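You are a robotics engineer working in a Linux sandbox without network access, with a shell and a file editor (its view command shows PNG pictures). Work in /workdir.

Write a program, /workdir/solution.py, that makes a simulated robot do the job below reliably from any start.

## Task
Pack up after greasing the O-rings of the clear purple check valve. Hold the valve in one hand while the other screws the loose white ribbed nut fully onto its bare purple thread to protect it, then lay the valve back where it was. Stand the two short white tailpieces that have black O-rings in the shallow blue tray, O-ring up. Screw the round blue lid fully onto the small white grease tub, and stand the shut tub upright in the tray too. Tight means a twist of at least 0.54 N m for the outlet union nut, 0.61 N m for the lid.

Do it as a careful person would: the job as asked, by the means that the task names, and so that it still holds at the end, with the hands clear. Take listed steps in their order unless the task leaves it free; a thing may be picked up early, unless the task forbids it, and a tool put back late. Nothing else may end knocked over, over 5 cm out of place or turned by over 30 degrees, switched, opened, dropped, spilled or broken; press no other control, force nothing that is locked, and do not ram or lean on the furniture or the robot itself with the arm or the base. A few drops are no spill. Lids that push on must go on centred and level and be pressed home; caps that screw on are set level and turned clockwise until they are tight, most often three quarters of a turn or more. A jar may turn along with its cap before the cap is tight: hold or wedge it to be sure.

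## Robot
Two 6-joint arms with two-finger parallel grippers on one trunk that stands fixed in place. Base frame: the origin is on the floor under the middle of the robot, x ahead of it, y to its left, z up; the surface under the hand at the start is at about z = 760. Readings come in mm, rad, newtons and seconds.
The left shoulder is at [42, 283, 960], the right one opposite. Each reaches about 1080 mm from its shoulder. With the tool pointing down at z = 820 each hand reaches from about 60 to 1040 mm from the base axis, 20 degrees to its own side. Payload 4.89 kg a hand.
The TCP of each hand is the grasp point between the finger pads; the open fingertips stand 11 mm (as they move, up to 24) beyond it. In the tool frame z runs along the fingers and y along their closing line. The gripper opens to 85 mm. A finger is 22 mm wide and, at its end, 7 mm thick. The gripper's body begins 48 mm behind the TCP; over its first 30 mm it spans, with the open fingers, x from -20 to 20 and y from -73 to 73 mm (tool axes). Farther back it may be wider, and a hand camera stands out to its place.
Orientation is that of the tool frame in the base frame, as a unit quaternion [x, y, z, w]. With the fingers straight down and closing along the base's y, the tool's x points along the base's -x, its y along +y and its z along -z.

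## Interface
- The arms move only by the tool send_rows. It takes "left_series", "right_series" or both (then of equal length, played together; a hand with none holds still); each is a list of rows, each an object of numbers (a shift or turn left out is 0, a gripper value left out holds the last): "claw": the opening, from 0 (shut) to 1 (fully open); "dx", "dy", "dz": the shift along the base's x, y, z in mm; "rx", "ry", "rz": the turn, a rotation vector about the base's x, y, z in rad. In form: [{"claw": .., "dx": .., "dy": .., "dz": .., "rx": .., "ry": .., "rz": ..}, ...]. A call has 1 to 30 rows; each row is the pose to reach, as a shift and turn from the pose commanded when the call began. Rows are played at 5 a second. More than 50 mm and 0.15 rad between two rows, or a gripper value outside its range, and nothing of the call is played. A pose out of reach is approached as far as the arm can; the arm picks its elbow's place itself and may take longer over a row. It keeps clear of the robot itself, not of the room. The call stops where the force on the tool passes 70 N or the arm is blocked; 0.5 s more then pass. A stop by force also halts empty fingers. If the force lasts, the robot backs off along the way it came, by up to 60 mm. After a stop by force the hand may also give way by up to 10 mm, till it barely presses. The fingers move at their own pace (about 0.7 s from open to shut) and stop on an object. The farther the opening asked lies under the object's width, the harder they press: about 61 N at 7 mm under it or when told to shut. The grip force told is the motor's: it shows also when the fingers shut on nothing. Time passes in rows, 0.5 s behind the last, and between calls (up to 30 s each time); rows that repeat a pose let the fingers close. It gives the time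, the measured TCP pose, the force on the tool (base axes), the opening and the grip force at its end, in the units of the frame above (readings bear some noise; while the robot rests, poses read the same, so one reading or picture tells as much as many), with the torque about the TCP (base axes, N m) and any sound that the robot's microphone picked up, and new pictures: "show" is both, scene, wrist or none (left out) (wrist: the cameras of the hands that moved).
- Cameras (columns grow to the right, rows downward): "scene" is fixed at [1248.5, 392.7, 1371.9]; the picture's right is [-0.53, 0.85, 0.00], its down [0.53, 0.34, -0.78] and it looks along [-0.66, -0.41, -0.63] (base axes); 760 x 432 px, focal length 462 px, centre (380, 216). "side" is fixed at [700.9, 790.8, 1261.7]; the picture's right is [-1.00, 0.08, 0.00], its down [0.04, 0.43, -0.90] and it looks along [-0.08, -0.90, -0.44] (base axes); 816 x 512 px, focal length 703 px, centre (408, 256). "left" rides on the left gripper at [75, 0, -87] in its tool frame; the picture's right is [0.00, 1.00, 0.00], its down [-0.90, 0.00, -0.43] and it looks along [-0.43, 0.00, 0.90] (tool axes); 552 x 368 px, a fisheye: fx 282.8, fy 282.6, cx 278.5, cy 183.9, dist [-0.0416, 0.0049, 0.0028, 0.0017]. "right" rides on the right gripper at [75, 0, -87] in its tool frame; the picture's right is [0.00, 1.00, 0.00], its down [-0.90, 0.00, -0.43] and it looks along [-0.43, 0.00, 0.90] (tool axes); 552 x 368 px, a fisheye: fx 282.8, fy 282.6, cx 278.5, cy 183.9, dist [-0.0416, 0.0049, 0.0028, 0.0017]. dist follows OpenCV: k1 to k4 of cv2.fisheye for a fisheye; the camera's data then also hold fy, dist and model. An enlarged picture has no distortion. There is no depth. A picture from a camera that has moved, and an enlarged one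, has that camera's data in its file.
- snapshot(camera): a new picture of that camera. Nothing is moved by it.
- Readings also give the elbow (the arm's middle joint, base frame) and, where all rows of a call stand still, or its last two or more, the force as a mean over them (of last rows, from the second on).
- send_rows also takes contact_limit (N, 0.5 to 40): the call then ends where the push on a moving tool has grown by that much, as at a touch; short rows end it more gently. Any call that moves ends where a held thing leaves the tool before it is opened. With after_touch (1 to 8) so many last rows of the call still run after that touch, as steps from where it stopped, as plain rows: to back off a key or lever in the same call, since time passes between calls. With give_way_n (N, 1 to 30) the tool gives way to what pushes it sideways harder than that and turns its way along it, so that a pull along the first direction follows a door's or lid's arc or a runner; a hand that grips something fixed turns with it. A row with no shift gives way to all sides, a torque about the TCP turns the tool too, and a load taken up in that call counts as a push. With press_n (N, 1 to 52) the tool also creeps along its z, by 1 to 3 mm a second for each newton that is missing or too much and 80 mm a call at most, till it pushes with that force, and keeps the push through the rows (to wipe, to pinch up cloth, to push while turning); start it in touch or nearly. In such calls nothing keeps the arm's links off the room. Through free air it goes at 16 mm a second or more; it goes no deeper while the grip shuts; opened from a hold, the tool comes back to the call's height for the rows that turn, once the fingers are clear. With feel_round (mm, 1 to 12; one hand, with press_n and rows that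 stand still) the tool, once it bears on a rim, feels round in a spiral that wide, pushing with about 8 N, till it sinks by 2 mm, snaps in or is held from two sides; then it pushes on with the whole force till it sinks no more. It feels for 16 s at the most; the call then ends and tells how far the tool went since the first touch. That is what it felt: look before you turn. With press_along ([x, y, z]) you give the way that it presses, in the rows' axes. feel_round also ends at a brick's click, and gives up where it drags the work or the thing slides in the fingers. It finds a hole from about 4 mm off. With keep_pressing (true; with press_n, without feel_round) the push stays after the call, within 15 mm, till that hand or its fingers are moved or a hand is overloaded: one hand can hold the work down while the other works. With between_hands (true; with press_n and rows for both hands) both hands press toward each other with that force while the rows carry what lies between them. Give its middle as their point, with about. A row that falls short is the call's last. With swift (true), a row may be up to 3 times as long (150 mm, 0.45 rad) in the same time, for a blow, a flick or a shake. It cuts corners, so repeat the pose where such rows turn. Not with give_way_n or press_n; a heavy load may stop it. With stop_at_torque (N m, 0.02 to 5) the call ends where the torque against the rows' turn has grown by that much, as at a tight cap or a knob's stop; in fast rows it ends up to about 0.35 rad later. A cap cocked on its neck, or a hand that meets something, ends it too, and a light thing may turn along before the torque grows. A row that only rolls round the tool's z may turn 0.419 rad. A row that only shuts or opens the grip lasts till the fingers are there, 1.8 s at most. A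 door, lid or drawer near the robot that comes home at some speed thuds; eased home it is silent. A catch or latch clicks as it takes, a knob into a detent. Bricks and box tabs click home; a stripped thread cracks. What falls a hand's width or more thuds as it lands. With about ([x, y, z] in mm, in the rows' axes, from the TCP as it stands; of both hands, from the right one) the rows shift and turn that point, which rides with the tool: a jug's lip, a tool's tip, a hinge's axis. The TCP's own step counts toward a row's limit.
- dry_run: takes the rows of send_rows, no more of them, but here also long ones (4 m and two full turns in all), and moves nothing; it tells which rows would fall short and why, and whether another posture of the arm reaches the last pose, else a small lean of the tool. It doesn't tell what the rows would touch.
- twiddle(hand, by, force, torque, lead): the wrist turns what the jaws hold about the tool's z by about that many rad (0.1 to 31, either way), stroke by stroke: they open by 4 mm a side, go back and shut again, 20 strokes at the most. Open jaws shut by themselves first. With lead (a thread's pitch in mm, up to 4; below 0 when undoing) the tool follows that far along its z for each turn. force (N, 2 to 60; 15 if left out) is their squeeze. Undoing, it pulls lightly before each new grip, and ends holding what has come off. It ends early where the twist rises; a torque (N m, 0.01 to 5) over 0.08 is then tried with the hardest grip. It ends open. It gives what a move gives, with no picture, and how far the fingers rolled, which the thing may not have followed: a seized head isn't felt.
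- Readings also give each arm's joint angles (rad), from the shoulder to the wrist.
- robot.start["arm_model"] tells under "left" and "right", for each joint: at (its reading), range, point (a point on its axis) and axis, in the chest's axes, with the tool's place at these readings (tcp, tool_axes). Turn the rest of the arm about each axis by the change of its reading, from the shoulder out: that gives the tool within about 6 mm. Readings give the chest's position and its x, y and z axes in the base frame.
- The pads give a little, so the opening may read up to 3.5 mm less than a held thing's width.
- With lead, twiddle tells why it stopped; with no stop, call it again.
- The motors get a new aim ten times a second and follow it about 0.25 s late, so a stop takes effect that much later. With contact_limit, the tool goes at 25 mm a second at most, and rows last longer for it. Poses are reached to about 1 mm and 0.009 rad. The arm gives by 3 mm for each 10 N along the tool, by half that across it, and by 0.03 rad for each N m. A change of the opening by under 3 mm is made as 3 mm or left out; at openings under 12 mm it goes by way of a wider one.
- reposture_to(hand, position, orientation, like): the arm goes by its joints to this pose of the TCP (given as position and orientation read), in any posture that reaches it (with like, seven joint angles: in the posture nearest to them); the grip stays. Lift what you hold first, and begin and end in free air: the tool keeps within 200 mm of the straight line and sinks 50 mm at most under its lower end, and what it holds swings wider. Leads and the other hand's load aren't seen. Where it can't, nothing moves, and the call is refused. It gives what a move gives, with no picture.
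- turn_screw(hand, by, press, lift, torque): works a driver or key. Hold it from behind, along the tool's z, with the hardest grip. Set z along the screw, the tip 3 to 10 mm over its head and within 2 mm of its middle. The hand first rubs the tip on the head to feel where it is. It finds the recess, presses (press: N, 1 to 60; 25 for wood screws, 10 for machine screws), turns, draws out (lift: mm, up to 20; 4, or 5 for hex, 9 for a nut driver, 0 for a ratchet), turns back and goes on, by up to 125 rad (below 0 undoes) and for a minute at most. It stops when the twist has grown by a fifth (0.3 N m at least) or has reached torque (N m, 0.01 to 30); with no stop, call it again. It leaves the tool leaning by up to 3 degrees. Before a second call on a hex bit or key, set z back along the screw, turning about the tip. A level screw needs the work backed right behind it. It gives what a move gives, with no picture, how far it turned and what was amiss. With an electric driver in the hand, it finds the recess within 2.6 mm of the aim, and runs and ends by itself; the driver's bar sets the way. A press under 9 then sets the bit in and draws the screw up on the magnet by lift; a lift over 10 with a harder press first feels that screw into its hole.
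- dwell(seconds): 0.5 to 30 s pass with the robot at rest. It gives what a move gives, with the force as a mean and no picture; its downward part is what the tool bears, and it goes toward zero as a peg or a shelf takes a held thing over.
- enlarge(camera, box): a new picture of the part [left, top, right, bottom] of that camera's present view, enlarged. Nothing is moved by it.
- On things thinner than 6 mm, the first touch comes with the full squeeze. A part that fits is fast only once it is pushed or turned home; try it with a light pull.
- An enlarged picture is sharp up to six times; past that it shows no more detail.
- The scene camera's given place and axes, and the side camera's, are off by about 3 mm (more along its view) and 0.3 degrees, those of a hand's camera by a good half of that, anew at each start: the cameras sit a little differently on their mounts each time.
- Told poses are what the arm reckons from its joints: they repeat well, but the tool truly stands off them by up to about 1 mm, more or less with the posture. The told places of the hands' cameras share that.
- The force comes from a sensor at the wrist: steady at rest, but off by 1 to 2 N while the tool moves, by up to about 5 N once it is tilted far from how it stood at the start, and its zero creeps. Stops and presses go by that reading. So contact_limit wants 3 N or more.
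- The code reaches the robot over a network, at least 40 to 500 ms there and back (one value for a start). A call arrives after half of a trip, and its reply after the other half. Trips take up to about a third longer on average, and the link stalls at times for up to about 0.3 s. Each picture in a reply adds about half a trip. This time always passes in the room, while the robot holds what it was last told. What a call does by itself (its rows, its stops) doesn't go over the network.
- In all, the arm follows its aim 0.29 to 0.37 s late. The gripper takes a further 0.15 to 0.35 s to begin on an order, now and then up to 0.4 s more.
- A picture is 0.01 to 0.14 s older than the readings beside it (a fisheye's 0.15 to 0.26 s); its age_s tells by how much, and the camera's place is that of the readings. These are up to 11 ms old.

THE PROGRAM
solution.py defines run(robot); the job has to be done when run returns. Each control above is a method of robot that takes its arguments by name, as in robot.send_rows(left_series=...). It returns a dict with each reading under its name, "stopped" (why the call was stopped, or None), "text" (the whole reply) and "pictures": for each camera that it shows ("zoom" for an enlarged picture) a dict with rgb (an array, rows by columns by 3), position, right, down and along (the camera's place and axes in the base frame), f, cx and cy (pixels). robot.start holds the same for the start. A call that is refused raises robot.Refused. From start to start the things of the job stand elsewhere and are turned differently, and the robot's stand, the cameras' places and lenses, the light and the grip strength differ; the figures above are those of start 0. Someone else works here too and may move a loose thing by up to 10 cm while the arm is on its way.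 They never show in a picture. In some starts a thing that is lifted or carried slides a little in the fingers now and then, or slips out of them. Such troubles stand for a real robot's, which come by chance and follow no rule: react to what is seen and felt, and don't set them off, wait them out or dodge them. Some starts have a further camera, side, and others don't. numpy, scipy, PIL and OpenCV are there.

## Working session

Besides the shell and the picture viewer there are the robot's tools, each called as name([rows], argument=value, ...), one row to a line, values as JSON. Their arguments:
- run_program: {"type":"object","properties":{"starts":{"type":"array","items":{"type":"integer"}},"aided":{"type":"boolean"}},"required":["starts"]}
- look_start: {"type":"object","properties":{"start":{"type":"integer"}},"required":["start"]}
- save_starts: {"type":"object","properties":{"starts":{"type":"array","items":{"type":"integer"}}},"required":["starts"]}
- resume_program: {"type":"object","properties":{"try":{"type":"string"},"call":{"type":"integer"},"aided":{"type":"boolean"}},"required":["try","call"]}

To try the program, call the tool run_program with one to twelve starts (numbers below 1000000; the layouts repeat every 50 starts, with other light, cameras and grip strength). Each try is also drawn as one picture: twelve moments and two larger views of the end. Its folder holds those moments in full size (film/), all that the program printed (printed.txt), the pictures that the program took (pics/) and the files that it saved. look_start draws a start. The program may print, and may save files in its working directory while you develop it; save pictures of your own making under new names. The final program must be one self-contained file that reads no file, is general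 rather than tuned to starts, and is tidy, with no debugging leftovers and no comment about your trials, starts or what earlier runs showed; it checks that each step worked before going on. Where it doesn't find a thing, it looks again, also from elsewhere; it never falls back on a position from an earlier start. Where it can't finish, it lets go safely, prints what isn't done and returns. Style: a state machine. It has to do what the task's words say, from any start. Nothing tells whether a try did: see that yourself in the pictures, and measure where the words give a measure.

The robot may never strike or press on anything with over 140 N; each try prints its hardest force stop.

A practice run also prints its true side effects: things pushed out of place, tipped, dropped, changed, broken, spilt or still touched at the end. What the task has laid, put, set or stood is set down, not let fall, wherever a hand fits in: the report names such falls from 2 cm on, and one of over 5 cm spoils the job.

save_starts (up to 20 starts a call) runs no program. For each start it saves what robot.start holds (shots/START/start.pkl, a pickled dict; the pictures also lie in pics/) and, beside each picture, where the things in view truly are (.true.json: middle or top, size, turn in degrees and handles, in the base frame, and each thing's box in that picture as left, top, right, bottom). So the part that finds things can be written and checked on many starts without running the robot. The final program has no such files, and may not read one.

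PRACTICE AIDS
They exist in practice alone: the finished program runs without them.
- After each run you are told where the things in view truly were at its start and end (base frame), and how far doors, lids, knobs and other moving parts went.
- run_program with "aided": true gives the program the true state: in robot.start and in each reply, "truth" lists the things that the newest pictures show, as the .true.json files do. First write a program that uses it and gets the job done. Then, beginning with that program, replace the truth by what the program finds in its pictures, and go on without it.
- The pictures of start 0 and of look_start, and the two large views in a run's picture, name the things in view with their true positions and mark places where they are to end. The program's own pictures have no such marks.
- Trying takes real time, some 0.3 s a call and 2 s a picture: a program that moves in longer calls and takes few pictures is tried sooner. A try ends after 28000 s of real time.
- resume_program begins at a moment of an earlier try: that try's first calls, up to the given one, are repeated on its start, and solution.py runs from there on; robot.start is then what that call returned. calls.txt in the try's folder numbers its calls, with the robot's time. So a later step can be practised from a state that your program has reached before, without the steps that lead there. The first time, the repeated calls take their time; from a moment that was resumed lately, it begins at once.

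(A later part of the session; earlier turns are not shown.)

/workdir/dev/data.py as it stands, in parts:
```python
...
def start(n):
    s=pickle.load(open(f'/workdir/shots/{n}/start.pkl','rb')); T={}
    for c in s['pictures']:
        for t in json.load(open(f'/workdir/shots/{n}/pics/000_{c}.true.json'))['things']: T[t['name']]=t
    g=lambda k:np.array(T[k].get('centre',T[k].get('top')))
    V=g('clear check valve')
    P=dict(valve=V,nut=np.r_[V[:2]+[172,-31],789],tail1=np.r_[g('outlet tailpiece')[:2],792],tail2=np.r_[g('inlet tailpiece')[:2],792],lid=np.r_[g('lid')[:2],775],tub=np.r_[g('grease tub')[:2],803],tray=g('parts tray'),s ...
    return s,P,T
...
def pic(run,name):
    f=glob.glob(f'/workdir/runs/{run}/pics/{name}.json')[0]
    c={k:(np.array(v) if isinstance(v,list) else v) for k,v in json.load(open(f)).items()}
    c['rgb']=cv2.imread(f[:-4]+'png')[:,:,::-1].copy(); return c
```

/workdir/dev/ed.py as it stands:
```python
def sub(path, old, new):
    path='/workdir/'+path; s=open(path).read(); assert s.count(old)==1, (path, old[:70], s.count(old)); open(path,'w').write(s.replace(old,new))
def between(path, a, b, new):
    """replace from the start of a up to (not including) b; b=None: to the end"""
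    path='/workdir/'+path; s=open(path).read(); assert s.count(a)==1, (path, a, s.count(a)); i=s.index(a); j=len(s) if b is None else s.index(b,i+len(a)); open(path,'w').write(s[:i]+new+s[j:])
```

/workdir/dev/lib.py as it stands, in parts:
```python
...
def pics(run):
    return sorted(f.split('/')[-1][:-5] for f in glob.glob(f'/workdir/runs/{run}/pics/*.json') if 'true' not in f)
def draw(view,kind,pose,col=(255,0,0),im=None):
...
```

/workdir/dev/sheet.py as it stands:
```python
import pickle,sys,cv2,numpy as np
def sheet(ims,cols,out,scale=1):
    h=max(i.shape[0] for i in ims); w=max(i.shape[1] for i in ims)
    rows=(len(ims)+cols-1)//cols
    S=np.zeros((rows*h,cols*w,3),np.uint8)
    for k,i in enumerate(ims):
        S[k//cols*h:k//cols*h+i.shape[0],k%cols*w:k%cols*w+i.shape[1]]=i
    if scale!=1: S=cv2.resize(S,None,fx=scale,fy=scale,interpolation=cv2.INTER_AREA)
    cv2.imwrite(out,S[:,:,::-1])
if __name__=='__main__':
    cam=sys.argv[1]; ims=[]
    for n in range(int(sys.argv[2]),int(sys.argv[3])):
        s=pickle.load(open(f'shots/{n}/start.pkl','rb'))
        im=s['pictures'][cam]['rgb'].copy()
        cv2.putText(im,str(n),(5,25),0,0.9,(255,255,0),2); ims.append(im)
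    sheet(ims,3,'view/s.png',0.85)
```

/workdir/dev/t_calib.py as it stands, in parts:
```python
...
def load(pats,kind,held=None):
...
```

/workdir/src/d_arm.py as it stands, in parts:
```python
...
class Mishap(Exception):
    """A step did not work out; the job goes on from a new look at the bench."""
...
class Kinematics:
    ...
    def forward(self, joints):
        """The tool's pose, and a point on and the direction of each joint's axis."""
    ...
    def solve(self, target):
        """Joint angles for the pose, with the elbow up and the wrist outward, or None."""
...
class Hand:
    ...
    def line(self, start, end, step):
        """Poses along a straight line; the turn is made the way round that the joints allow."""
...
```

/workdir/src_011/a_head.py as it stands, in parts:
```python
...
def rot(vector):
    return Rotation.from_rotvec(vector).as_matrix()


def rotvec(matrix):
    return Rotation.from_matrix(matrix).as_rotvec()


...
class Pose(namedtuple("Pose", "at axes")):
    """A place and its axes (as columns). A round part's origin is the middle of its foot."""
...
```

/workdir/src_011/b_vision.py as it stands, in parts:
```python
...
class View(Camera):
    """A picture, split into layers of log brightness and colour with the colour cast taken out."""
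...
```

run_program(starts=[51,102,153,204,255,306,357,408], aided=true)

```text
start 51: the program ran to its end; ended at 465 s after 144 calls; force stops 0; side effects: valve/inlet tail was dropped, not set down; inlet tailpiece was let fall 6 cm into its place; picture: runs/013_start51/film.png
truly, at the start (base frame, mm): clear check valve middle [691.0, -54.0, 791.0], turned 111.0 degrees; outlet tailpiece middle [820.0, -184.0, 776.0], turned 45.0 degrees; parts tray top [955.0, 68.0, 764.0], turned 100.0 degrees; inlet tailpiece middle [707.0, 99.0, 776.0], turned 45.0 degrees; grease tub middle [429.0, 9.0, 781.0], turned -29.0 degrees; lid middle [587.0, 120.0, 767.0], turned 45.0 degrees; inlet union nut middle [634.0, -76.0, 791.0], turned -69.0 degrees; inlet o-ring middle [707.0, 99.0, 791.0], turned 45.0 degrees; desk sign back leaf middle [756.0, 212.0, 807.0], turned to 0.0 degrees (shut -20.0, open 0.0); red desk sign middle [766.0, 194.0, 807.0], turned 29.0 degrees; outlet o-ring middle [820.0, -184.0, 791.0], turned 45.0 degrees; outlet union nut middle [863.0, -85.0, 774.0], turned 45.0 degrees
truly, at the end (base frame, mm): clear check valve middle [691.0, -54.0, 791.0], turned 111.0 degrees; outlet tailpiece middle [820.0, -184.0, 776.0], turned 45.0 degrees; parts tray top [955.0, 68.0, 764.0], turned 100.0 degrees; inlet tailpiece middle [544.0, -139.0, 783.0], turned 70.0 degrees; grease tub middle [429.0, 9.0, 781.0], turned -29.0 degrees; lid middle [587.0, 120.0, 767.0], turned 45.0 degrees; desk sign back leaf middle [756.0, 212.0, 807.0], turned to 0.0 degrees (shut -20.0, open 0.0); red desk sign middle [766.0, 194.0, 807.0], turned 29.0 degrees; inlet o-ring middle [533.0, -129.0, 785.0], turned 70.0 degrees
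truly, parts that move: desk sign back leaf turns from -20 (shut) to 0 (open) degrees: 0 at the start, 0 to 0 on the way, 0 at the end; gauge needle turns from 0 (shut) to 240 (open) degrees: -0 at the start, -0 to -0 on the way, -0 at the end
survey the right hand did not get to [ 228. -460.  890.]: None
recover the right hand did not get to [ 254. -460.  930.]: None
recover the right hand did not get to [ 254. -460.  932.]: None
recover the right hand did not get to [ 254. -460.  934.]: None
recover the right hand did not get to [ 254. -460.  937.]: None
recover the right hand did not get to [ 254. -460.  941.]: None
recover the right hand did not get to [ 254. -460.  941.]: None
recover the right hand did not get to [ 254. -460.  941.]: None
recover the right hand did not get to [ 254. -460.  941.]: None
recover the right hand did not get to [ 254. -460.  941.]: None
recover the right hand did not get to [ 254. -460.  941.]: None
recover the right hand did not get to [ 254. -460.  941.]: None
recover the right hand did not get to [ 254. -460.  941.]: None
recover the right hand did not get to [ 254. -460.  941.]: None
recover the right hand did not get to [ 254. -460.  941.]: None
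recover the right hand did not get to [ 254. -460.  941.]: None
recover the right hand did not get to [ 254. -460.  941.]: None
recover the right hand did not get to [ 254. -460.  941.]: None
recover the right hand did not get to [ 254. -460.  941.]: None
recover the right hand did not get to [ 254. -460.  941.]: None
recover the right hand did not get to [ 254. -460.  941.]: None
recover the right hand did not get to [ 254. -460.  941.]: None
recover the right hand did not get to [ 254. -460.  941.]: None
recover the right hand did not get to [ 254. -460.  941.]: None
ended in recover
[('outlet tailpiece', [820.0, -184.0, 776.0], 45.0, 0), ('inlet tailpiece', [544.0, -139.0, 783.0], 70.0, 82)]
END t 465.3 calls 144 cpu 205.2

start 102: the program ran to its end; ended at 561 s after 166 calls; force stops 0; side effects: valve/inlet tail was dropped, not set down; picture: runs/013_start102/film.png
truly, at the start (base frame, mm): clear check valve middle [655.0, -89.0, 791.0], turned 111.0 degrees; outlet tailpiece middle [785.0, -219.0, 776.0], turned 45.0 degrees; parts tray top [881.0, 34.0, 764.0], turned -43.0 degrees; inlet tailpiece middle [672.0, 63.0, 776.0], turned 45.0 degrees; grease tub middle [408.0, 12.0, 781.0], turned -31.0 degrees; desk sign back leaf middle [721.0, 177.0, 807.0], turned to 0.0 degrees (shut -20.0, open 0.0); red desk sign middle [731.0, 159.0, 807.0], turned 29.0 degrees; outlet o-ring middle [785.0, -219.0, 791.0], turned 45.0 degrees; inlet o-ring middle [672.0, 63.0, 791.0], turned 45.0 degrees; lid middle [552.0, 85.0, 767.0], turned 45.0 degrees; inlet union nut middle [598.0, -111.0, 791.0], turned -69.0 degrees; long pipe stub middle [856.0, 361.0, 777.0], turned -134.0 degrees; outlet union nut middle [827.0, -120.0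, 774.0], turned 45.0 degrees; wooden dowel middle [919.0, 247.0, 764.0], turned 51.0 degrees; tester bleed button middle [932.0, 496.0, 840.0], slid to -0.0 (shut 0.0, open 4.0)
truly, at the end (base frame, mm): clear check valve middle [655.0, -89.0, 791.0], turned 111.0 degrees; outlet tailpiece middle [785.0, -219.0, 776.0], turned 45.0 degrees; parts tray top [881.0, 34.0, 764.0], turned -43.0 degrees; inlet tailpiece middle [588.0, -230.0, 776.0], turned -53.0 degrees; grease tub middle [408.0, 12.0, 781.0], turned -31.0 degrees; outlet o-ring middle [785.0, -219.0, 791.0], turned 45.0 degrees; lid middle [552.0, 85.0, 767.0], turned 45.0 degrees; desk sign back leaf middle [721.0, 177.0, 807.0], turned to 0.0 degrees (shut -20.0, open 0.0); outlet union nut middle [827.0, -120.0, 774.0], turned 45.0 degrees; inlet union nut middle [598.0, -111.0, 791.0], turned -69.0 degrees; red desk sign middle [731.0, 159.0, 807.0], turned 29.0 degrees; gauge needle middle [856.0, 487.0, 876.0], turned to -0.0 degrees (shut 0.0, open 240.0)
truly, parts that move: desk sign back leaf turns from -20 (shut) to 0 (open) degrees: 0 at the start, 0 to 0 on the way, 0 at the end; tester bleed button slides from 0 (shut) to 4 (open) mm: -0 at the start, -0 to -0 on the way, -0 at the end; gauge needle turns from 0 (shut) to 240 (open) degrees: -0 at the start, -0 to -0 on the way, -0 at the end
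not found: first tailpiece
ended in give_up
[('outlet tailpiece', [785.0, -219.0, 776.0], 45.0, 0), ('inlet tailpiece', [588.0, -230.0, 776.0], -53.0, 180)]
END t 560.4 calls 166 cpu 236.2

start 153: the program ran to its end; ended at 218 s after 80 calls; force stops 0; side effects: none; picture: runs/013_start153/film.png
truly, at the start (base frame, mm): clear check valve middle [691.0, -54.0, 791.0], turned 111.0 degrees; outlet tailpiece middle [820.0, -184.0, 776.0], turned 45.0 degrees; parts tray top [938.0, 42.0, 764.0], turned -83.0 degrees; inlet tailpiece middle [707.0, 99.0, 776.0], turned 45.0 degrees; grease tub middle [634.0, 205.0, 781.0], turned 132.0 degrees; desk sign back leaf middle [756.0, 212.0, 807.0], turned to 0.0 degrees (shut -20.0, open 0.0); red desk sign middle [766.0, 194.0, 807.0], turned 29.0 degrees; inlet union nut middle [634.0, -76.0, 791.0], turned -69.0 degrees; inlet o-ring middle [707.0, 99.0, 791.0], turned 45.0 degrees; lid middle [587.0, 120.0, 767.0], turned 45.0 degrees; outlet o-ring middle [820.0, -184.0, 791.0], turned 45.0 degrees; long pipe stub middle [892.0, 396.0, 777.0], turned -134.0 degrees; wooden dowel middle [955.0, 283.0, 764.0], turned 51.0 degrees; outlet union nut middle [863.0, -85.0, 774.0], turned 45.0 degrees; blue parts tray middle [938.0, 42.0, 770.0], turned -83.0 degrees; tester bleed button middle [967.0, 532.0, 840.0], slid to -0.0 (shut 0.0, open 4.0)
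truly, at the end (base frame, mm): clear check valve middle [691.0, -54.0, 791.0], turned 111.0 degrees; outlet tailpiece middle [820.0, -184.0, 776.0], turned 45.0 degrees; parts tray top [938.0, 42.0, 764.0], turned -83.0 degrees; inlet tailpiece middle [707.0, 99.0, 776.0], turned 45.0 degrees; grease tub middle [634.0, 205.0, 781.0], turned 132.0 degrees; outlet union nut middle [562.0, -162.0, 774.0], turned -68.0 degrees; inlet union nut middle [634.0, -76.0, 791.0], turned -69.0 degrees; outlet o-ring middle [820.0, -184.0, 791.0], turned 45.0 degrees; lid middle [587.0, 120.0, 767.0], turned 45.0 degrees; inlet o-ring middle [707.0, 99.0, 791.0], turned 45.0 degrees; desk sign back leaf middle [756.0, 212.0, 807.0], turned to 0.0 degrees (shut -20.0, open 0.0); red desk sign middle [766.0, 194.0, 807.0], turned 29.0 degrees; blue parts tray middle [938.0, 42.0, 770.0], turned -83.0 degrees
truly, parts that move: desk sign back leaf turns from -20 (shut) to 0 (open) degrees: 0 at the start, 0 to 0 on the way, 0 at the end; tester bleed button slides from 0 (shut) to 4 (open) mm: -0 at the start, -0 to -0 on the way, -0 at the end; gauge needle turns from 0 (shut) to 240 (open) degrees: -0 at the start, -0 to -0 on the way, -0 at the end
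ended in take_valve
[('outlet union nut', [562.0, -162.0, 774.0], -68.0, 0)]
END t 217.3 calls 80 cpu 64.0

start 204: the program ran to its end; ended at 703 s after 187 calls; force stops 0; side effects: outlet nut on the floor; picture: runs/013_start204/film.png
truly, at the start (base frame, mm): clear check valve middle [726.0, -19.0, 791.0], turned 111.0 degrees; outlet tailpiece middle [856.0, -149.0, 776.0], turned 45.0 degrees; parts tray top [973.0, 89.0, 764.0], turned -168.0 degrees; inlet tailpiece middle [742.0, 134.0, 776.0], turned 45.0 degrees; grease tub middle [542.0, -11.0, 781.0], turned -113.0 degrees; lid middle [622.0, 155.0, 767.0], turned 45.0 degrees; desk sign back leaf middle [792.0, 247.0, 807.0], turned to 0.0 degrees (shut -20.0, open 0.0); red desk sign middle [802.0, 230.0, 807.0], turned 29.0 degrees; inlet o-ring middle [742.0, 134.0, 791.0], turned 45.0 degrees; inlet union nut middle [669.0, -40.0, 791.0], turned -69.0 degrees; outlet o-ring middle [856.0, -149.0, 791.0], turned 45.0 degrees; long pipe stub middle [927.0, 432.0, 777.0], turned -134.0 degrees
truly, at the end (base frame, mm): clear check valve middle [726.0, -19.0, 791.0], turned 111.0 degrees; outlet tailpiece middle [856.0, -149.0, 776.0], turned 45.0 degrees; parts tray top [973.0, 89.0, 764.0], turned -168.0 degrees; inlet tailpiece middle [742.0, 134.0, 776.0], turned 45.0 degrees; grease tub middle [542.0, -11.0, 781.0], turned -113.0 degrees; lid middle [622.0, 155.0, 767.0], turned 45.0 degrees; desk sign back leaf middle [792.0, 247.0, 807.0], turned to 0.0 degrees (shut -20.0, open 0.0); red desk sign middle [802.0, 230.0, 807.0], turned 29.0 degrees; inlet o-ring middle [742.0, 134.0, 791.0], turned 45.0 degrees
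truly, parts that move: desk sign back leaf turns from -20 (shut) to 0 (open) degrees: 0 at the start, 0 to 0 on the way, 0 at the end; white ball valve handle turns from 90 (shut) to 0 (open) degrees: 0 at the start, 0 to 0 on the way, 0 at the end; tester bleed button slides from 0 (shut) to 4 (open) mm: -0 at the start, -0 to -0 on the way, -0 at the end; gauge needle turns from 0 (shut) to 240 (open) degrees: -0 at the start, -0 to -0 on the way, -0 at the end
not found: nut
ended in give_up
[('outlet union nut', [584.0, -133.0, 958.0], 92.0, 133)]
END t 702.6 calls 187 cpu 263.1

start 255: the program ran to its end; ended at 211 s after 82 calls; force stops 0; side effects: none; picture: runs/013_start255/film.png
truly, at the start (base frame, mm): clear check valve middle [691.0, -54.0, 791.0], turned 111.0 degrees; outlet tailpiece middle [820.0, -184.0, 776.0], turned 45.0 degrees; parts tray top [965.0, 58.0, 764.0], turned 161.0 degrees; inlet tailpiece middle [707.0, 99.0, 776.0], turned 45.0 degrees; grease tub middle [339.0, 3.0, 781.0], turned -48.0 degrees; lid middle [587.0, 120.0, 767.0], turned 45.0 degrees; inlet o-ring middle [707.0, 99.0, 791.0], turned 45.0 degrees; desk sign back leaf middle [756.0, 212.0, 807.0], turned to 0.0 degrees (shut -20.0, open 0.0); red desk sign middle [766.0, 194.0, 807.0], turned 29.0 degrees; outlet o-ring middle [820.0, -184.0, 791.0], turned 45.0 degrees; inlet union nut middle [634.0, -76.0, 791.0], turned -69.0 degrees; outlet union nut middle [863.0, -85.0, 774.0], turned 45.0 degrees
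truly, at the end (base frame, mm): clear check valve middle [691.0, -54.0, 791.0], turned 111.0 degrees; outlet tailpiece middle [820.0, -184.0, 776.0], turned 45.0 degrees; parts tray top [965.0, 58.0, 764.0], turned 161.0 degrees; inlet tailpiece middle [707.0, 99.0, 776.0], turned 45.0 degrees; grease tub middle [339.0, 3.0, 781.0], turned -48.0 degrees; lid middle [490.0, 28.0, 767.0], turned -56.0 degrees; inlet union nut middle [634.0, -76.0, 791.0], turned -69.0 degrees; inlet o-ring middle [707.0, 99.0, 791.0], turned 45.0 degrees; red desk sign middle [766.0, 194.0, 807.0], turned 29.0 degrees; desk sign back leaf middle [756.0, 212.0, 807.0], turned to 0.0 degrees (shut -20.0, open 0.0); outlet o-ring middle [820.0, -184.0, 791.0], turned 45.0 degrees; outlet union nut middle [863.0, -85.0, 774.0], turned 45.0 degrees
truly, parts that move: desk sign back leaf turns from -20 (shut) to 0 (open) degrees: 0 at the start, 0 to 0 on the way, 0 at the end; gauge needle turns from 0 (shut) to 240 (open) degrees: -0 at the start, -0 to -0 on the way, -0 at the end; tester bleed button slides from 0 (shut) to 4 (open) mm: -0 at the start, -0 to -0 on the way, -0 at the end
ended in take_valve
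[('lid', [490.0, 28.0, 767.0], -56.0, 0)]
END t 210.4 calls 82 cpu 67.7

start 306: the program ran to its end; ended at 730 s after 235 calls; force stops 0; side effects: none; picture: runs/013_start306/film.png
truly, at the start (base frame, mm): clear check valve middle [762.0, -54.0, 791.0], turned 111.0 degrees; outlet tailpiece middle [891.0, -184.0, 776.0], turned 45.0 degrees; parts tray top [1032.0, 46.0, 764.0], turned -17.0 degrees; inlet tailpiece middle [778.0, 99.0, 776.0], turned 45.0 degrees; grease tub middle [483.0, -19.0, 781.0], turned 116.0 degrees; lid middle [658.0, 120.0, 767.0], turned 45.0 degrees; inlet o-ring middle [778.0, 99.0, 791.0], turned 45.0 degrees; desk sign back leaf middle [827.0, 212.0, 807.0], turned to 0.0 degrees (shut -20.0, open 0.0); red desk sign middle [837.0, 194.0, 807.0], turned 29.0 degrees; inlet union nut middle [704.0, -76.0, 791.0], turned -69.0 degrees; outlet o-ring middle [891.0, -184.0, 791.0], turned 45.0 degrees
truly, at the end (base frame, mm): clear check valve middle [762.0, -54.0, 791.0], turned 111.0 degrees; outlet tailpiece middle [891.0, -184.0, 776.0], turned 45.0 degrees; parts tray top [1032.0, 46.0, 764.0], turned -17.0 degrees; inlet tailpiece middle [778.0, 99.0, 776.0], turned 45.0 degrees; grease tub middle [499.0, 65.0, 781.0], turned 114.0 degrees; lid middle [582.0, -134.0, 767.0], turned 59.0 degrees; inlet union nut middle [704.0, -76.0, 791.0], turned -69.0 degrees; inlet o-ring middle [778.0, 99.0, 791.0], turned 45.0 degrees; outlet o-ring middle [891.0, -184.0, 791.0], turned 45.0 degrees; outlet union nut middle [933.0, -85.0, 774.0], turned 45.0 degrees; red desk sign middle [837.0, 194.0, 807.0], turned 29.0 degrees; desk sign back leaf middle [827.0, 212.0, 807.0], turned to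 0.0 degrees (shut -20.0, open 0.0)
truly, parts that move: desk sign back leaf turns from -20 (shut) to 0 (open) degrees: 0 at the start, 0 to 0 on the way, 0 at the end; tester bleed button slides from 0 (shut) to 4 (open) mm: -0 at the start, -0 to -0 on the way, -0 at the end
stand_up the lid did not stay where it was put
stand_up the lid did not stay where it was put
ended in survey
[('lid', [582.0, -134.0, 767.0], 59.0, 180)]
END t 729.9 calls 235 cpu 205.5

start 357: the program ran to its end; ended at 938 s after 288 calls; force stops 0; side effects: grease was dropped, not set down; picture: runs/013_start357/film.png
truly, at the start (base frame, mm): clear check valve middle [655.0, -89.0, 791.0], turned 111.0 degrees; outlet tailpiece middle [785.0, -219.0, 776.0], turned 45.0 degrees; parts tray top [912.0, 44.0, 764.0], turned -128.0 degrees; inlet tailpiece middle [672.0, 64.0, 776.0], turned 45.0 degrees; grease tub middle [482.0, 133.0, 781.0], turned 51.0 degrees; outlet o-ring middle [785.0, -219.0, 791.0], turned 45.0 degrees; lid middle [552.0, 85.0, 767.0], turned 45.0 degrees; desk sign back leaf middle [721.0, 177.0, 807.0], turned to 0.0 degrees (shut -20.0, open 0.0); red desk sign middle [731.0, 159.0, 807.0], turned 29.0 degrees; inlet union nut middle [598.0, -111.0, 791.0], turned -69.0 degrees; inlet o-ring middle [672.0, 64.0, 791.0], turned 45.0 degrees; outlet union nut middle [827.0, -120.0, 774.0], turned 45.0 degrees
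truly, at the end (base frame, mm): clear check valve middle [655.0, -89.0, 791.0], turned 111.0 degrees; outlet tailpiece middle [785.0, -219.0, 776.0], turned 45.0 degrees; parts tray top [912.0, 44.0, 764.0], turned -128.0 degrees; inlet tailpiece middle [672.0, 64.0, 776.0], turned 45.0 degrees; grease tub middle [507.0, -115.0, 781.0], turned 75.0 degrees; desk sign back leaf middle [721.0, 177.0, 807.0], turned to 0.0 degrees (shut -20.0, open 0.0); red desk sign middle [731.0, 159.0, 807.0], turned 29.0 degrees; inlet o-ring middle [672.0, 64.0, 791.0], turned 45.0 degrees; lid middle [507.0, -115.0, 799.0], turned 2.0 degrees; gauge needle middle [856.0, 487.0, 876.0], turned to -0.0 degrees (shut 0.0, open 240.0)
truly, parts that move: desk sign back leaf turns from -20 (shut) to 0 (open) degrees: 0 at the start, 0 to 0 on the way, 0 at the end; gauge needle turns from 0 (shut) to 240 (open) degrees: -0 at the start, -0 to -0 on the way, -0 at the end; tester bleed button slides from 0 (shut) to 4 (open) mm: -0 at the start, -0 to -0 on the way, -0 at the end
survey send_rows was refused: row 1 steps farther than a row can; nothing moved
survey the right hand did not get to [ 252. -480.  890.]: None
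recover the right hand did not get to [ 266. -457.  930.]: None
recover the right hand did not get to [ 266. -456.  933.]: None
recover the right hand did not get to [ 266. -457.  933.]: None
recover the right hand did not get to [ 266. -457.  933.]: None
recover the right hand did not get to [ 266. -457.  933.]: None
recover the right hand did not get to [ 266. -457.  933.]: None
recover the right hand did not get to [ 266. -457.  933.]: None
recover the right hand did not get to [ 266. -457.  933.]: None
recover the right hand did not get to [ 266. -457.  933.]: None
recover the right hand did not get to [ 266. -457.  933.]: None
recover the right hand did not get to [ 266. -457.  933.]: None
recover the right hand did not get to [ 266. -457.  933.]: None
recover the right hand did not get to [ 266. -457.  933.]: None
recover the right hand did not get to [ 266. -457.  933.]: None
recover the right hand did not get to [ 266. -457.  933.]: None
recover the right hand did not get to [ 266. -457.  933.]: None
recover the right hand did not get to [ 266. -457.  933.]: None
recover the right hand did not get to [ 266. -457.  933.]: None
recover the right hand did not get to [ 266. -457.  933.]: None
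recover the right hand did not get to [ 266. -457.  933.]: None
recover the right hand did not get to [ 266. -457.  933.]: None
ended in recover
[('grease tub', [507.0, -115.0, 781.0], 75.0, 0)]
END t 938.3 calls 287 cpu 379.7

start 408: the program ran to its end; ended at 82 s after 43 calls; force stops 1, the hardest at 76 N; side effects: none; picture: runs/013_start408/film.png
truly, at the start (base frame, mm): clear check valve middle [655.0, -89.0, 791.0], turned 111.0 degrees; outlet tailpiece middle [785.0, -219.0, 776.0], turned 45.0 degrees; parts tray top [895.0, 37.0, 764.0], turned 92.0 degrees; inlet tailpiece middle [672.0, 63.0, 776.0], turned 45.0 degrees; grease tub middle [341.0, 27.0, 781.0], turned -118.0 degrees; lid middle [552.0, 85.0, 767.0], turned 45.0 degrees; desk sign back leaf middle [721.0, 177.0, 807.0], turned to 0.0 degrees (shut -20.0, open 0.0); red desk sign middle [731.0, 159.0, 807.0], turned 29.0 degrees; inlet o-ring middle [672.0, 63.0, 791.0], turned 45.0 degrees; outlet o-ring middle [785.0, -219.0, 791.0], turned 45.0 degrees; inlet union nut middle [598.0, -111.0, 791.0], turned -69.0 degrees; outlet union nut middle [827.0, -120.0, 774.0], turned 45.0 degrees
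truly, at the end (base frame, mm): clear check valve middle [655.0, -89.0, 791.0], turned 111.0 degrees; outlet tailpiece middle [785.0, -219.0, 776.0], turned 45.0 degrees; parts tray top [895.0, 37.0, 764.0], turned 92.0 degrees; inlet tailpiece middle [672.0, 63.0, 776.0], turned 45.0 degrees; grease tub middle [407.0, -16.0, 781.0], turned 168.0 degrees; lid middle [407.0, -16.0, 799.0], turned -116.0 degrees; inlet union nut middle [598.0, -111.0, 791.0], turned -69.0 degrees; inlet o-ring middle [672.0, 63.0, 791.0], turned 45.0 degrees; desk sign back leaf middle [721.0, 177.0, 807.0], turned to 0.0 degrees (shut -20.0, open 0.0); red desk sign middle [731.0, 159.0, 807.0], turned 29.0 degrees; outlet o-ring middle [785.0, -219.0, 791.0], turned 45.0 degrees
truly, parts that move: desk sign back leaf turns from -20 (shut) to 0 (open) degrees: 0 at the start, 0 to 0 on the way, 0 at the end; tester bleed button slides from 0 (shut) to 4 (open) mm: -0 at the start, -0 to -0 on the way, -0 at the end; gauge needle turns from 0 (shut) to 240 (open) degrees: -0 at the start, -0 to -0 on the way, -0 at the end
^^^^^^^^^^^^^^^^^^^^^^^^^^^^^^^^^^^^^^^^^^^^^^^^^^^^^^^^^^^^^^^^^^^^^^^^^^^^^^^^^^^^^^^^^^^^^
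  File "solution.py", line 1868, in g
    r = f(self, *a, **k)
  File "solution.py", line 1084, in take
    self.travel(hand, raised(target.shifted(rise), TABLE + 125), opening=part.width + 16, settle=2)
    ~~~~~~~~~~~^^^^^^^^^^^^^^^^^^^^^^^^^^^^^^^^^^^^^^^^^^^^^^^^^^^^^^^^^^^^^^^^^^^^^^^^^^^^^^^^^^^^
  File "solution.py", line 1038, in travel
    hand.move(*ends, target, **options)
    ~~~~~~~~~^^^^^^^^^^^^^^^^^^^^^^^^^^
  File "solution.py", line 628, in move
    raise Mishap(f"the {self.name} hand did not get to {start.at.round()}: {stopped}")
<run_path>.Mishap: the right hand did not get to [372. -16. 885.]: stopped in row 24 (left hand): the force on the tool passed its limit at 76 N (the readings are from after the stop) (hand on the other arm); the commanded pose is now the measured one

END t 81.9 calls 43 cpu 8.1
```

```bash
cd /workdir/dev; python - <<'E'
from ed import *
between('src/d_arm.py','    def line(self','        turns = [rotvec','''    def line(self, start, end, step):
        """Poses along a straight line; the turn is made the way round that the joints allow."""
        turn = rotvec(end.axes @ start.axes.T)
        shares = np.linspace(0, 1, 17)
        first, last = self.arm.solve(start), self.arm.solve(end)
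        first = self.joints if first is None else first
        if np.linalg.norm(turn) < 0.4 and (last is None or abs(last[5] - first[5]) < np.pi):
            axes = [rot(u * turn) @ start.axes for u in shares]
        elif last is None:
            raise Mishap(f"the {self.name} hand cannot reach {end.at.round()}")
        else:
            axes = [self.arm.forward(first + u * (last - first))[0].axes for u in shares]
            axes[0], axes[-1] = start.axes, end.axes
''')
E
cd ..
for s in 51 102 153 255 306 357; do echo "#### $s"; grep -E '^(INJECT|== (stand|surv)| ! (quarter|examine|stand)|   ANY)' runs/013_start$s/log.txt | cut -c1-200 | head -14; done
```

```text
#### 51
== survey  #0
INJECT drop first tailpiece axis [-0.65, 0.74, -0.17]
== survey  #27
   ANY tailpiece place [532.0, -84.0, 760.0] -> mid [542.3, -96.8, 784.2] z [0.47, -0.88, 0.12] support 0.16 hits 104 cpu 15.1 TRUE [544.0, -139.0, 783.0] yaw 70.0 tilt 82
   ANY tailpiece place [529.3, -118.4, 760.0] -> mid [532.5, -123.9, 785.1] z [0.65, -0.74, 0.17] support 0.28 hits 182 cpu 27.5 TRUE [544.0, -139.0, 783.0] yaw 70.0 tilt 82
   ANY tailpiece place [532.0, -84.0, 760.0] -> mid [541.2, -97.3, 781.8] z [0.49, -0.86, 0.13] support 0.16 hits 100 cpu 15.5 TRUE [544.0, -139.0, 783.0] yaw 70.0 tilt 82
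   ANY tailpiece place [526.0, -124.0, 760.0] -> mid [537.9, -138.3, 783.8] z [-0.56, 0.83, 0.02] support 0.27 hits 176 cpu 19.2 TRUE [544.0, -139.0, 783.0] yaw 70.0 tilt 82
   ANY tailpiece place [532.0, -84.0, 760.0] -> mid [542.6, -96.2, 785.0] z [0.47, -0.87, 0.13] support 0.17 hits 108 cpu 16.0 TRUE [544.0, -139.0, 783.0] yaw 70.0 tilt 82
   ANY tailpiece place [529.3, -118.4, 760.0] -> mid [531.7, -124.6, 785.4] z [0.65, -0.74, 0.18] support 0.26 hits 165 cpu 19.5 TRUE [544.0, -139.0, 783.0] yaw 70.0 tilt 82
   ANY tailpiece place [372.0, -476.0, 760.0] -> mid [380.6, -464.2, 784.6] z [-0.99, -0.01, 0.15] support 0.21 hits 83 cpu 27.2 TRUE [544.0, -139.0, 783.0] yaw 70.0 tilt 82
   ANY tailpiece place [444.0, -460.0, 760.0] -> mid [454.7, -447.2, 783.5] z [-0.91, 0.39, 0.11] support 0.23 hits 105 cpu 26.3 TRUE [544.0, -139.0, 783.0] yaw 70.0 tilt 82
 ! examine: the right hand did not get to [ 228. -460.  890.]: None
#### 102
== survey  #0
INJECT drop first tailpiece axis [-0.47, 0.57, -0.68]
== survey  #27
   ANY tailpiece place [479.6, -98.1, 760.0] -> mid [469.1, -108.6, 776.0] z [0.0, 0.0, 1.0] support 0.00 hits 0 cpu 3.3 TRUE [588.0, -230.0, 776.0] yaw -53.0 tilt 180
   ANY tailpiece place [479.6, -98.1, 760.0] -> mid [469.1, -108.6, 776.0] z [0.0, 0.0, 1.0] support 0.00 hits 0 cpu 3.6 TRUE [588.0, -230.0, 776.0] yaw -53.0 tilt 180
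   ANY tailpiece place [728.0, -468.0, 760.0] -> mid [720.5, -476.3, 789.6] z [-0.62, -0.63, 0.48] support 0.16 hits 120 cpu 7.0 TRUE [785.0, -219.0, 776.0] yaw 45.0 tilt 0
   ANY tailpiece place [479.6, -98.1, 760.0] -> mid [469.1, -108.6, 776.0] z [0.0, 0.0, 1.0] support 0.00 hits 0 cpu 2.9 TRUE [588.0, -230.0, 776.0] yaw -53.0 tilt 180
   ANY tailpiece place [452.0, -472.0, 760.0] -> mid [462.7, -481.9, 779.5] z [0.04, 1.0, 0.0] support 0.27 hits 173 cpu 17.3 TRUE [588.0, -230.0, 776.0] yaw -53.0 tilt 180
   ANY tailpiece place [376.0, -472.0, 760.0] -> mid [379.5, -469.0, 783.9] z [-0.92, 0.36, 0.15] support 0.25 hits 114 cpu 18.1 TRUE [588.0, -230.0, 776.0] yaw -53.0 tilt 180
   ANY tailpiece place [552.0, -472.0, 760.0] -> mid [549.5, -473.4, 784.2] z [0.69, 0.69, 0.22] support 0.30 hits 174 cpu 27.7 TRUE [588.0, -230.0, 776.0] yaw -53.0 tilt 180
   ANY tailpiece place [608.0, -472.0, 760.0] -> mid [595.8, -474.6, 781.3] z [-0.13, 0.99, -0.0] support 0.28 hits 181 cpu 16.9 TRUE [588.0, -230.0, 776.0] yaw -53.0 tilt 180
   ANY tailpiece place [479.6, -98.1, 760.0] -> mid [469.1, -108.6, 776.0] z [0.0, 0.0, 1.0] support 0.00 hits 0 cpu 4.4 TRUE [588.0, -230.0, 776.0] yaw -53.0 tilt 180
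   ANY tailpiece place [452.0, -472.0, 760.0] -> mid [462.7, -468.8, 782.8] z [-0.16, 0.99, 0.01] support 0.27 hits 175 cpu 25.0 TRUE [588.0, -230.0, 776.0] yaw -53.0 tilt 180
   ANY tailpiece place [376.0, -472.0, 760.0] -> mid [365.7, -459.5, 784.8] z [-0.91, 0.37, 0.18] support 0.27 hits 122 cpu 26.2 TRUE [588.0, -230.0, 776.0] yaw -53.0 tilt 180
#### 153
== survey  #0
INJECT drop nut axis [-0.85, -0.49, -0.17]
== survey  #27
   ANY nut place [470.0, -190.0, 760.0] -> mid [472.3, -190.9, 775.1] z [0.0, 0.0, -1.0] support 0.70 hits 295 cpu 16.2 TRUE [473.0, -191.0, 774.0] yaw 165.0 tilt 180
== stand_up  #46
   ANY nut place [554.0, -156.9, 760.0] -> mid [554.4, -156.9, 790.6] z [0.74, -0.67, -0.0] support 0.75 hits 317 cpu 15.1 TRUE [555.0, -157.0, 792.0] yaw -132.0 tilt 90
== stand_up  #63
   ANY nut place [562.1, -162.8, 760.0] -> mid [560.7, -162.0, 774.1] z [0.0, 0.0, 1.0] support 0.91 hits 384 cpu 12.9 TRUE [562.0, -162.0, 774.0] yaw -68.0 tilt 0
#### 255
== survey  #0
INJECT drop lid axis [-0.49, 0.55, -0.68]
== survey  #27
   ANY lid place [400.0, 8.0, 760.0] -> mid [401.9, 5.8, 763.7] z [0.0, 0.0, -1.0] support 0.74 hits 290 cpu 19.5 TRUE [400.0, 6.0, 767.0] yaw -166.0 tilt 180
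== stand_up  #46
   ANY lid place [475.2, 22.9, 760.0] -> mid [477.0, 33.2, 783.9] z [0.91, -0.41, 0.0] support 0.71 hits 193 cpu 12.6 TRUE [475.0, 32.0, 787.0] yaw -113.0 tilt 90
== stand_up  #64
   ANY lid place [493.2, 27.0, 760.0] -> mid [491.5, 28.5, 763.3] z [0.0, 0.0, 1.0] support 0.71 hits 149 cpu 17.6 TRUE [490.0, 28.0, 767.0] yaw -56.0 tilt 0
#### 306
== survey  #0
INJECT drop lid axis [-0.66, 0.73, -0.18]
== survey  #27
   ANY lid place [524.0, -98.0, 760.0] -> mid [528.5, -97.5, 762.9] z [0.0, 0.0, -1.0] support 0.87 hits 338 cpu 15.5 TRUE [572.0, -143.0, 865.0] yaw -153.0 tilt 100
== stand_up  #46
   ANY lid place [551.7, -132.0, 760.0] -> mid [559.4, -131.4, 783.2] z [0.76, -0.64, -0.01] support 0.90 hits 296 cpu 14.2 TRUE [558.0, -131.0, 787.0] yaw 50.0 tilt 90
== stand_up  #63
   ANY lid place [572.1, -142.2, 760.0] -> mid [569.6, -140.8, 763.3] z [0.0, 0.0, -1.0] support 0.89 hits 348 cpu 15.7 TRUE [569.0, -141.0, 767.0] yaw -8.0 tilt 180
== stand_up  #80
   ANY lid place [572.9, -144.4, 760.0] -> mid [562.2, -133.3, 785.6] z [0.95, -0.32, 0.01] support 0.45 hits 120 cpu 12.5 TRUE [557.0, -124.0, 767.0] yaw 149.0 tilt 180
 ! quarter_turn: the lid did not stay where it was put
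 ! stand_up: the lid did not stay where it was put
== survey  #97
   ANY lid place [552.0, -124.0, 760.0] -> mid [557.4, -124.0, 763.0] z [0.0, 0.0, -1.0] support 0.92 hits 357 cpu 15.2 TRUE [557.0, -124.0, 767.0] yaw 149.0 tilt 180
#### 357
== survey  #0
INJECT drop tub axis [-0.64, 0.75, -0.17]
== survey  #57
   ANY tub place [508.0, -114.0, 760.0] -> mid [507.0, -113.8, 789.0] z [0.0, 0.0, 1.0] support 0.52 hits 158 cpu 19.6 TRUE [507.0, -115.0, 781.0] yaw 75.0 tilt 0
   ANY tub place [488.9, -78.6, 760.0] -> mid [501.6, -101.4, 786.1] z [1.0, -0.04, -0.06] support 0.16 hits 53 cpu 12.5 TRUE [507.0, -115.0, 781.0] yaw 75.0 tilt 0
   ANY tub place [868.0, -500.0, 760.0] -> mid [862.4, -503.2, 792.2] z [0.7, 0.71, -0.01] support 0.14 hits 45 cpu 15.5 TRUE [507.0, -115.0, 781.0] yaw 75.0 tilt 0
   ANY tub place [506.0, -114.0, 760.0] -> mid [507.0, -114.0, 789.1] z [0.0, 0.0, 1.0] support 0.49 hits 150 cpu 14.4 TRUE [507.0, -115.0, 781.0] yaw 75.0 tilt 0
   ANY tub place [488.9, -78.6, 760.0] -> mid [490.7, -93.7, 794.7] z [0.32, -0.93, 0.18] support 0.12 hits 39 cpu 15.2 TRUE [507.0, -115.0, 781.0] yaw 75.0 tilt 0
   ANY tub place [856.0, -472.0, 760.0] -> mid [852.0, -468.8, 795.7] z [0.71, -0.7, -0.05] support 0.14 hits 46 cpu 17.8 TRUE [507.0, -115.0, 781.0] yaw 75.0 tilt 0
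   ANY tub place [508.0, -114.0, 760.0] -> mid [507.0, -114.0, 789.0] z [0.0, 0.0, 1.0] support 0.51 hits 156 cpu 19.5 TRUE [507.0, -115.0, 781.0] yaw 75.0 tilt 0
   ANY tub place [488.9, -78.6, 760.0] -> mid [502.2, -102.0, 786.8] z [1.0, -0.06, -0.06] support 0.15 hits 49 cpu 20.1 TRUE [507.0, -115.0, 781.0] yaw 75.0 tilt 0
   ANY tub place [324.0, -460.0, 760.0] -> mid [312.3, -451.1, 793.2] z [-0.76, 0.65, 0.01] support 0.14 hits 47 cpu 16.4 TRUE [507.0, -115.0, 781.0] yaw 75.0 tilt 0
 ! examine: send_rows was refused: row 1 steps farther than a row can; nothing moved
== survey  #158
```

```bash
cd /workdir; grep -n -B3 -A1 '~ grease tub' runs/013_start306/log.txt | cut -c1-220 | head -30
```

```text
378- - park ['right'] #200
379-   #201 t=609.0 R n=21  p=[470.0, -330.0, 1040.0] F=[0.4, 0.2, -0.2] T=[-0.04, 0.07, -0.01] o=85.1 g=0.0 j6=-0.115 
380-   #202 t=613.0 L n=16  p=[578.7, -62.7, 825.4] F=[-0.7, 0.7, 0.6] T=[-0.03, -0.06, 0.08] o=70.4 g=0.1 j6=-0.913 
381:      ~ grease tub [499.0, 65.0, 781.0] yaw 114.0 tilt 0
382-   #203 t=616.3 L n=13 {'contact_limit': 5.0} p=[584.2, -90.7, 790.8] F=[-0.6, 0.4, 0.7] T=[-0.01, -0.06, 0.06] o=70.4 g=0.1 j6=-0.869 
```

```bash
cd /workdir; cat dev/pics.py dev/data.py dev/lib.py; ls runs/013_start51/pics | head -60 | tr '\n' ' '; grep -n -E 'enlarge|ANY' runs/013_start51/log.txt | sed -n '1,24p' | cut -c1-110
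```

```text
import sys,glob,cv2
sys.path.insert(0,'/workdir/dev')
from sheet import sheet
d=glob.glob(f'/workdir/runs/{sys.argv[1]}*')[0]; cols=int(sys.argv[2]); H=int(sys.argv[3]); ims=[]
for pat in sys.argv[4:]:
    for f in sorted(glob.glob(f'{d}/{pat}.png')) or sorted(glob.glob(f'{d}/pics/{pat}.png')):
        im=cv2.imread(f)[:,:,::-1]; im=cv2.resize(im,None,fx=H/im.shape[0],fy=H/im.shape[0],interpolation=cv2.INTER_AREA).copy()
        cv2.putText(im,f.split('/')[-1][:-4],(4,16),0,0.5,(255,255,0),1); ims.append(im)
sheet(ims,cols,'/workdir/view/a.png'); print(len(ims))
import json,pickle,numpy as np
def start(n):
    s=pickle.load(open(f'/workdir/shots/{n}/start.pkl','rb')); T={}
    for c in s['pictures']:
        for t in json.load(open(f'/workdir/shots/{n}/pics/000_{c}.true.json'))['things']: T[t['name']]=t
    g=lambda k:np.array(T[k].get('centre',T[k].get('top')))
    V=g('clear check valve')
    P=dict(valve=V,nut=np.r_[V[:2]+[172,-31],789],tail1=np.r_[g('outlet tailpiece')[:2],792],tail2=np.r_[g('inlet tailpiece')[:2],792],lid=np.r_[g('lid')[:2],775],tub=np.r_[g('grease tub')[:2],803],tray=g('parts tray'),sign=g('red desk sign'))
    return s,P,T
import cv2,glob
def pic(run,name):
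    f=glob.glob(f'/workdir/runs/{run}/pics/{name}.json')[0]
    c={k:(np.array(v) if isinstance(v,list) else v) for k,v in json.load(open(f)).items()}
    c['rgb']=cv2.imread(f[:-4]+'png')[:,:,::-1].copy(); return c
import sys,glob,pickle,json,time; sys.path.insert(0,'/workdir/dev')
from data import *
from sheet import sheet
exec(''.join(open(f).read() for f in sorted(glob.glob('/workdir/src/[a-z]_*.py'))))
def pics(run):
    return sorted(f.split('/')[-1][:-5] for f in glob.glob(f'/workdir/runs/{run}/pics/*.json') if 'true' not in f)
def draw(view,kind,pose,col=(255,0,0),im=None):
    im=view.picture['rgb'].copy() if im is None else im
    eye=pose.inverse().place(view.eye)
    for e in OUTLINES[kind]:
        P=edge_points(e,eye)[0]
        if len(P):
            for u in view.project(pose.place(P)): cv2.circle(im,(int(round(u[0]*16)),int(round(u[1]*16))),20,col,-1,cv2.LINE_AA,4)
    return im
000_left.json 000_left.png 000_right.json 000_right.png 000_scene.json 000_scene.png 000_side.json 000_side.png 003_scene.json 003_scene.png 004_side.json 004_side.png 006_left.json 006_left.png 009_left.json 009_left.png 013_right.json 013_right.png 015_right.json 015_right.png 020_zoom.json 020_zoom.png 022_zoom.json 022_zoom.png 036_scene.json 036_scene.png 037_side.json 037_side.png 039_left.json 039_left.png 042_left.json 042_left.png 045_right.json 045_right.png 048_right.json 048_right.png 052_zoom.json 052_zoom.png 054_zoom.json 054_zoom.png 057_zoom.json 057_zoom.png 061_zoom.json 061_zoom.png 064_zoom.json 064_zoom.png 066_zoom.json 066_zoom.png 069_scene.json 069_scene.png 070_side.json 070_side.png 072_left.json 072_left.png 074_left.json 074_left.png 078_right.json 078_right.png 080_right.json 080_right.png 31:   #16 enlarge {'camera': 'left', 'box': [212, 122, 342,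 253]}
34:   #18 enlarge {'camera': 'left', 'box': [186, 155, 369, 338]}
75:   #42 enlarge {'camera': 'right', 'box': [193, 74, 366, 248]}
77:   #44 enlarge {'camera': 'right', 'box': [193, 75, 366, 248]}
79:   #46 enlarge {'camera': 'right', 'box': [191, 73, 365, 246]}
80:   ANY tailpiece place [532.0, -84.0, 760.0] -> mid [542.3, -96.8, 784.2] z [0.47, -0.88, 0.12] support 0.1
86:   #49 enlarge {'camera': 'right', 'box': [193, 74, 366, 248]}
88:   #51 enlarge {'camera': 'right', 'box': [191, 74, 365, 247]}
90:   #53 enlarge {'camera': 'right', 'box': [193, 74, 366, 248]}
91:   ANY tailpiece place [529.3, -118.4, 760.0] -> mid [532.5, -123.9, 785.1] z [0.65, -0.74, 0.17] support 0
122:   #68 enlarge {'camera': 'right', 'box': [193, 76, 366, 249]}
124:   #70 enlarge {'camera': 'right', 'box': [193, 74, 366, 247]}
126:   #72 enlarge {'camera': 'right', 'box': [192, 75, 365, 248]}
127:   ANY tailpiece place [532.0, -84.0, 760.0] -> mid [541.2, -97.3, 781.8] z [0.49, -0.86, 0.13] support 0.
133:   #75 enlarge {'camera': 'right', 'box': [194, 73, 367, 247]}
135:   #77 enlarge {'camera': 'right', 'box': [192, 75, 365, 249]}
137:   #79 enlarge {'camera': 'right', 'box': [192, 73, 366, 246]}
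138:   ANY tailpiece place [526.0, -124.0, 760.0] -> mid [537.9, -138.3, 783.8] z [-0.56, 0.83, 0.02] support 
169:   #94 enlarge {'camera': 'right', 'box': [192, 75, 365, 248]}
171:   #96 enlarge {'camera': 'right', 'box': [193, 75, 365, 248]}
173:   #98 enlarge {'camera': 'right', 'box': [192, 75, 365, 248]}
174:   ANY tailpiece place [532.0, -84.0, 760.0] -> mid [542.6, -96.2, 785.0] z [0.47, -0.87, 0.13] support 0.
180:   #101 enlarge {'camera': 'right', 'box': [192, 75, 365, 248]}
182:   #103 enlarge {'camera': 'right', 'box': [192, 75, 365, 248]}
```

```bash
cd /workdir; cat > dev/t_any.py <<'E'
# collects the three-view sets of a run's ANY fits
from lib import *
def sets(run):
    fits=[f for f in pickle.load(open(f'/workdir/runs/{run}/fits.pkl','rb')) if f.get('any')]
    zs=[n for n in pics(run) if n.endswith('zoom')]
    eyes={n:np.array(json.load(open(f'/workdir/runs/{run}/pics/{n}.json'))['position']) for n in zs}
    for f in fits:
        names=[min(eyes,key=lambda n:np.linalg.norm(eyes[n]-e)) for e in f['eye']]
        if max(np.linalg.norm(eyes[n]-e) for n,e in zip(names,f['eye']))>5: continue
        f['names']=names; f['run']=run
        yield f
def views(f):
    out=[]
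    for n,e in zip(f['names'],f['eye']):
        p=pic(f['run'],n); out.append(View(p,p['position']-e))
    return out
if __name__=='__main__':
    ims=[]
    for a in sys.argv[1:]:
        run,k=a.split('#'); f=list(sets(run))[int(k)]
        for v in views(f): ims.append(cv2.resize(draw(v,'whole '+f['kind'],Pose(*f['pose'])),(400,400),interpolation=cv2.INTER_AREA))
    sheet(ims,3,'/workdir/view/a.png')
E
cd dev; python t_any.py 013_start51#3 013_start357#0 013_start306#1
```

```text
(no output)
```

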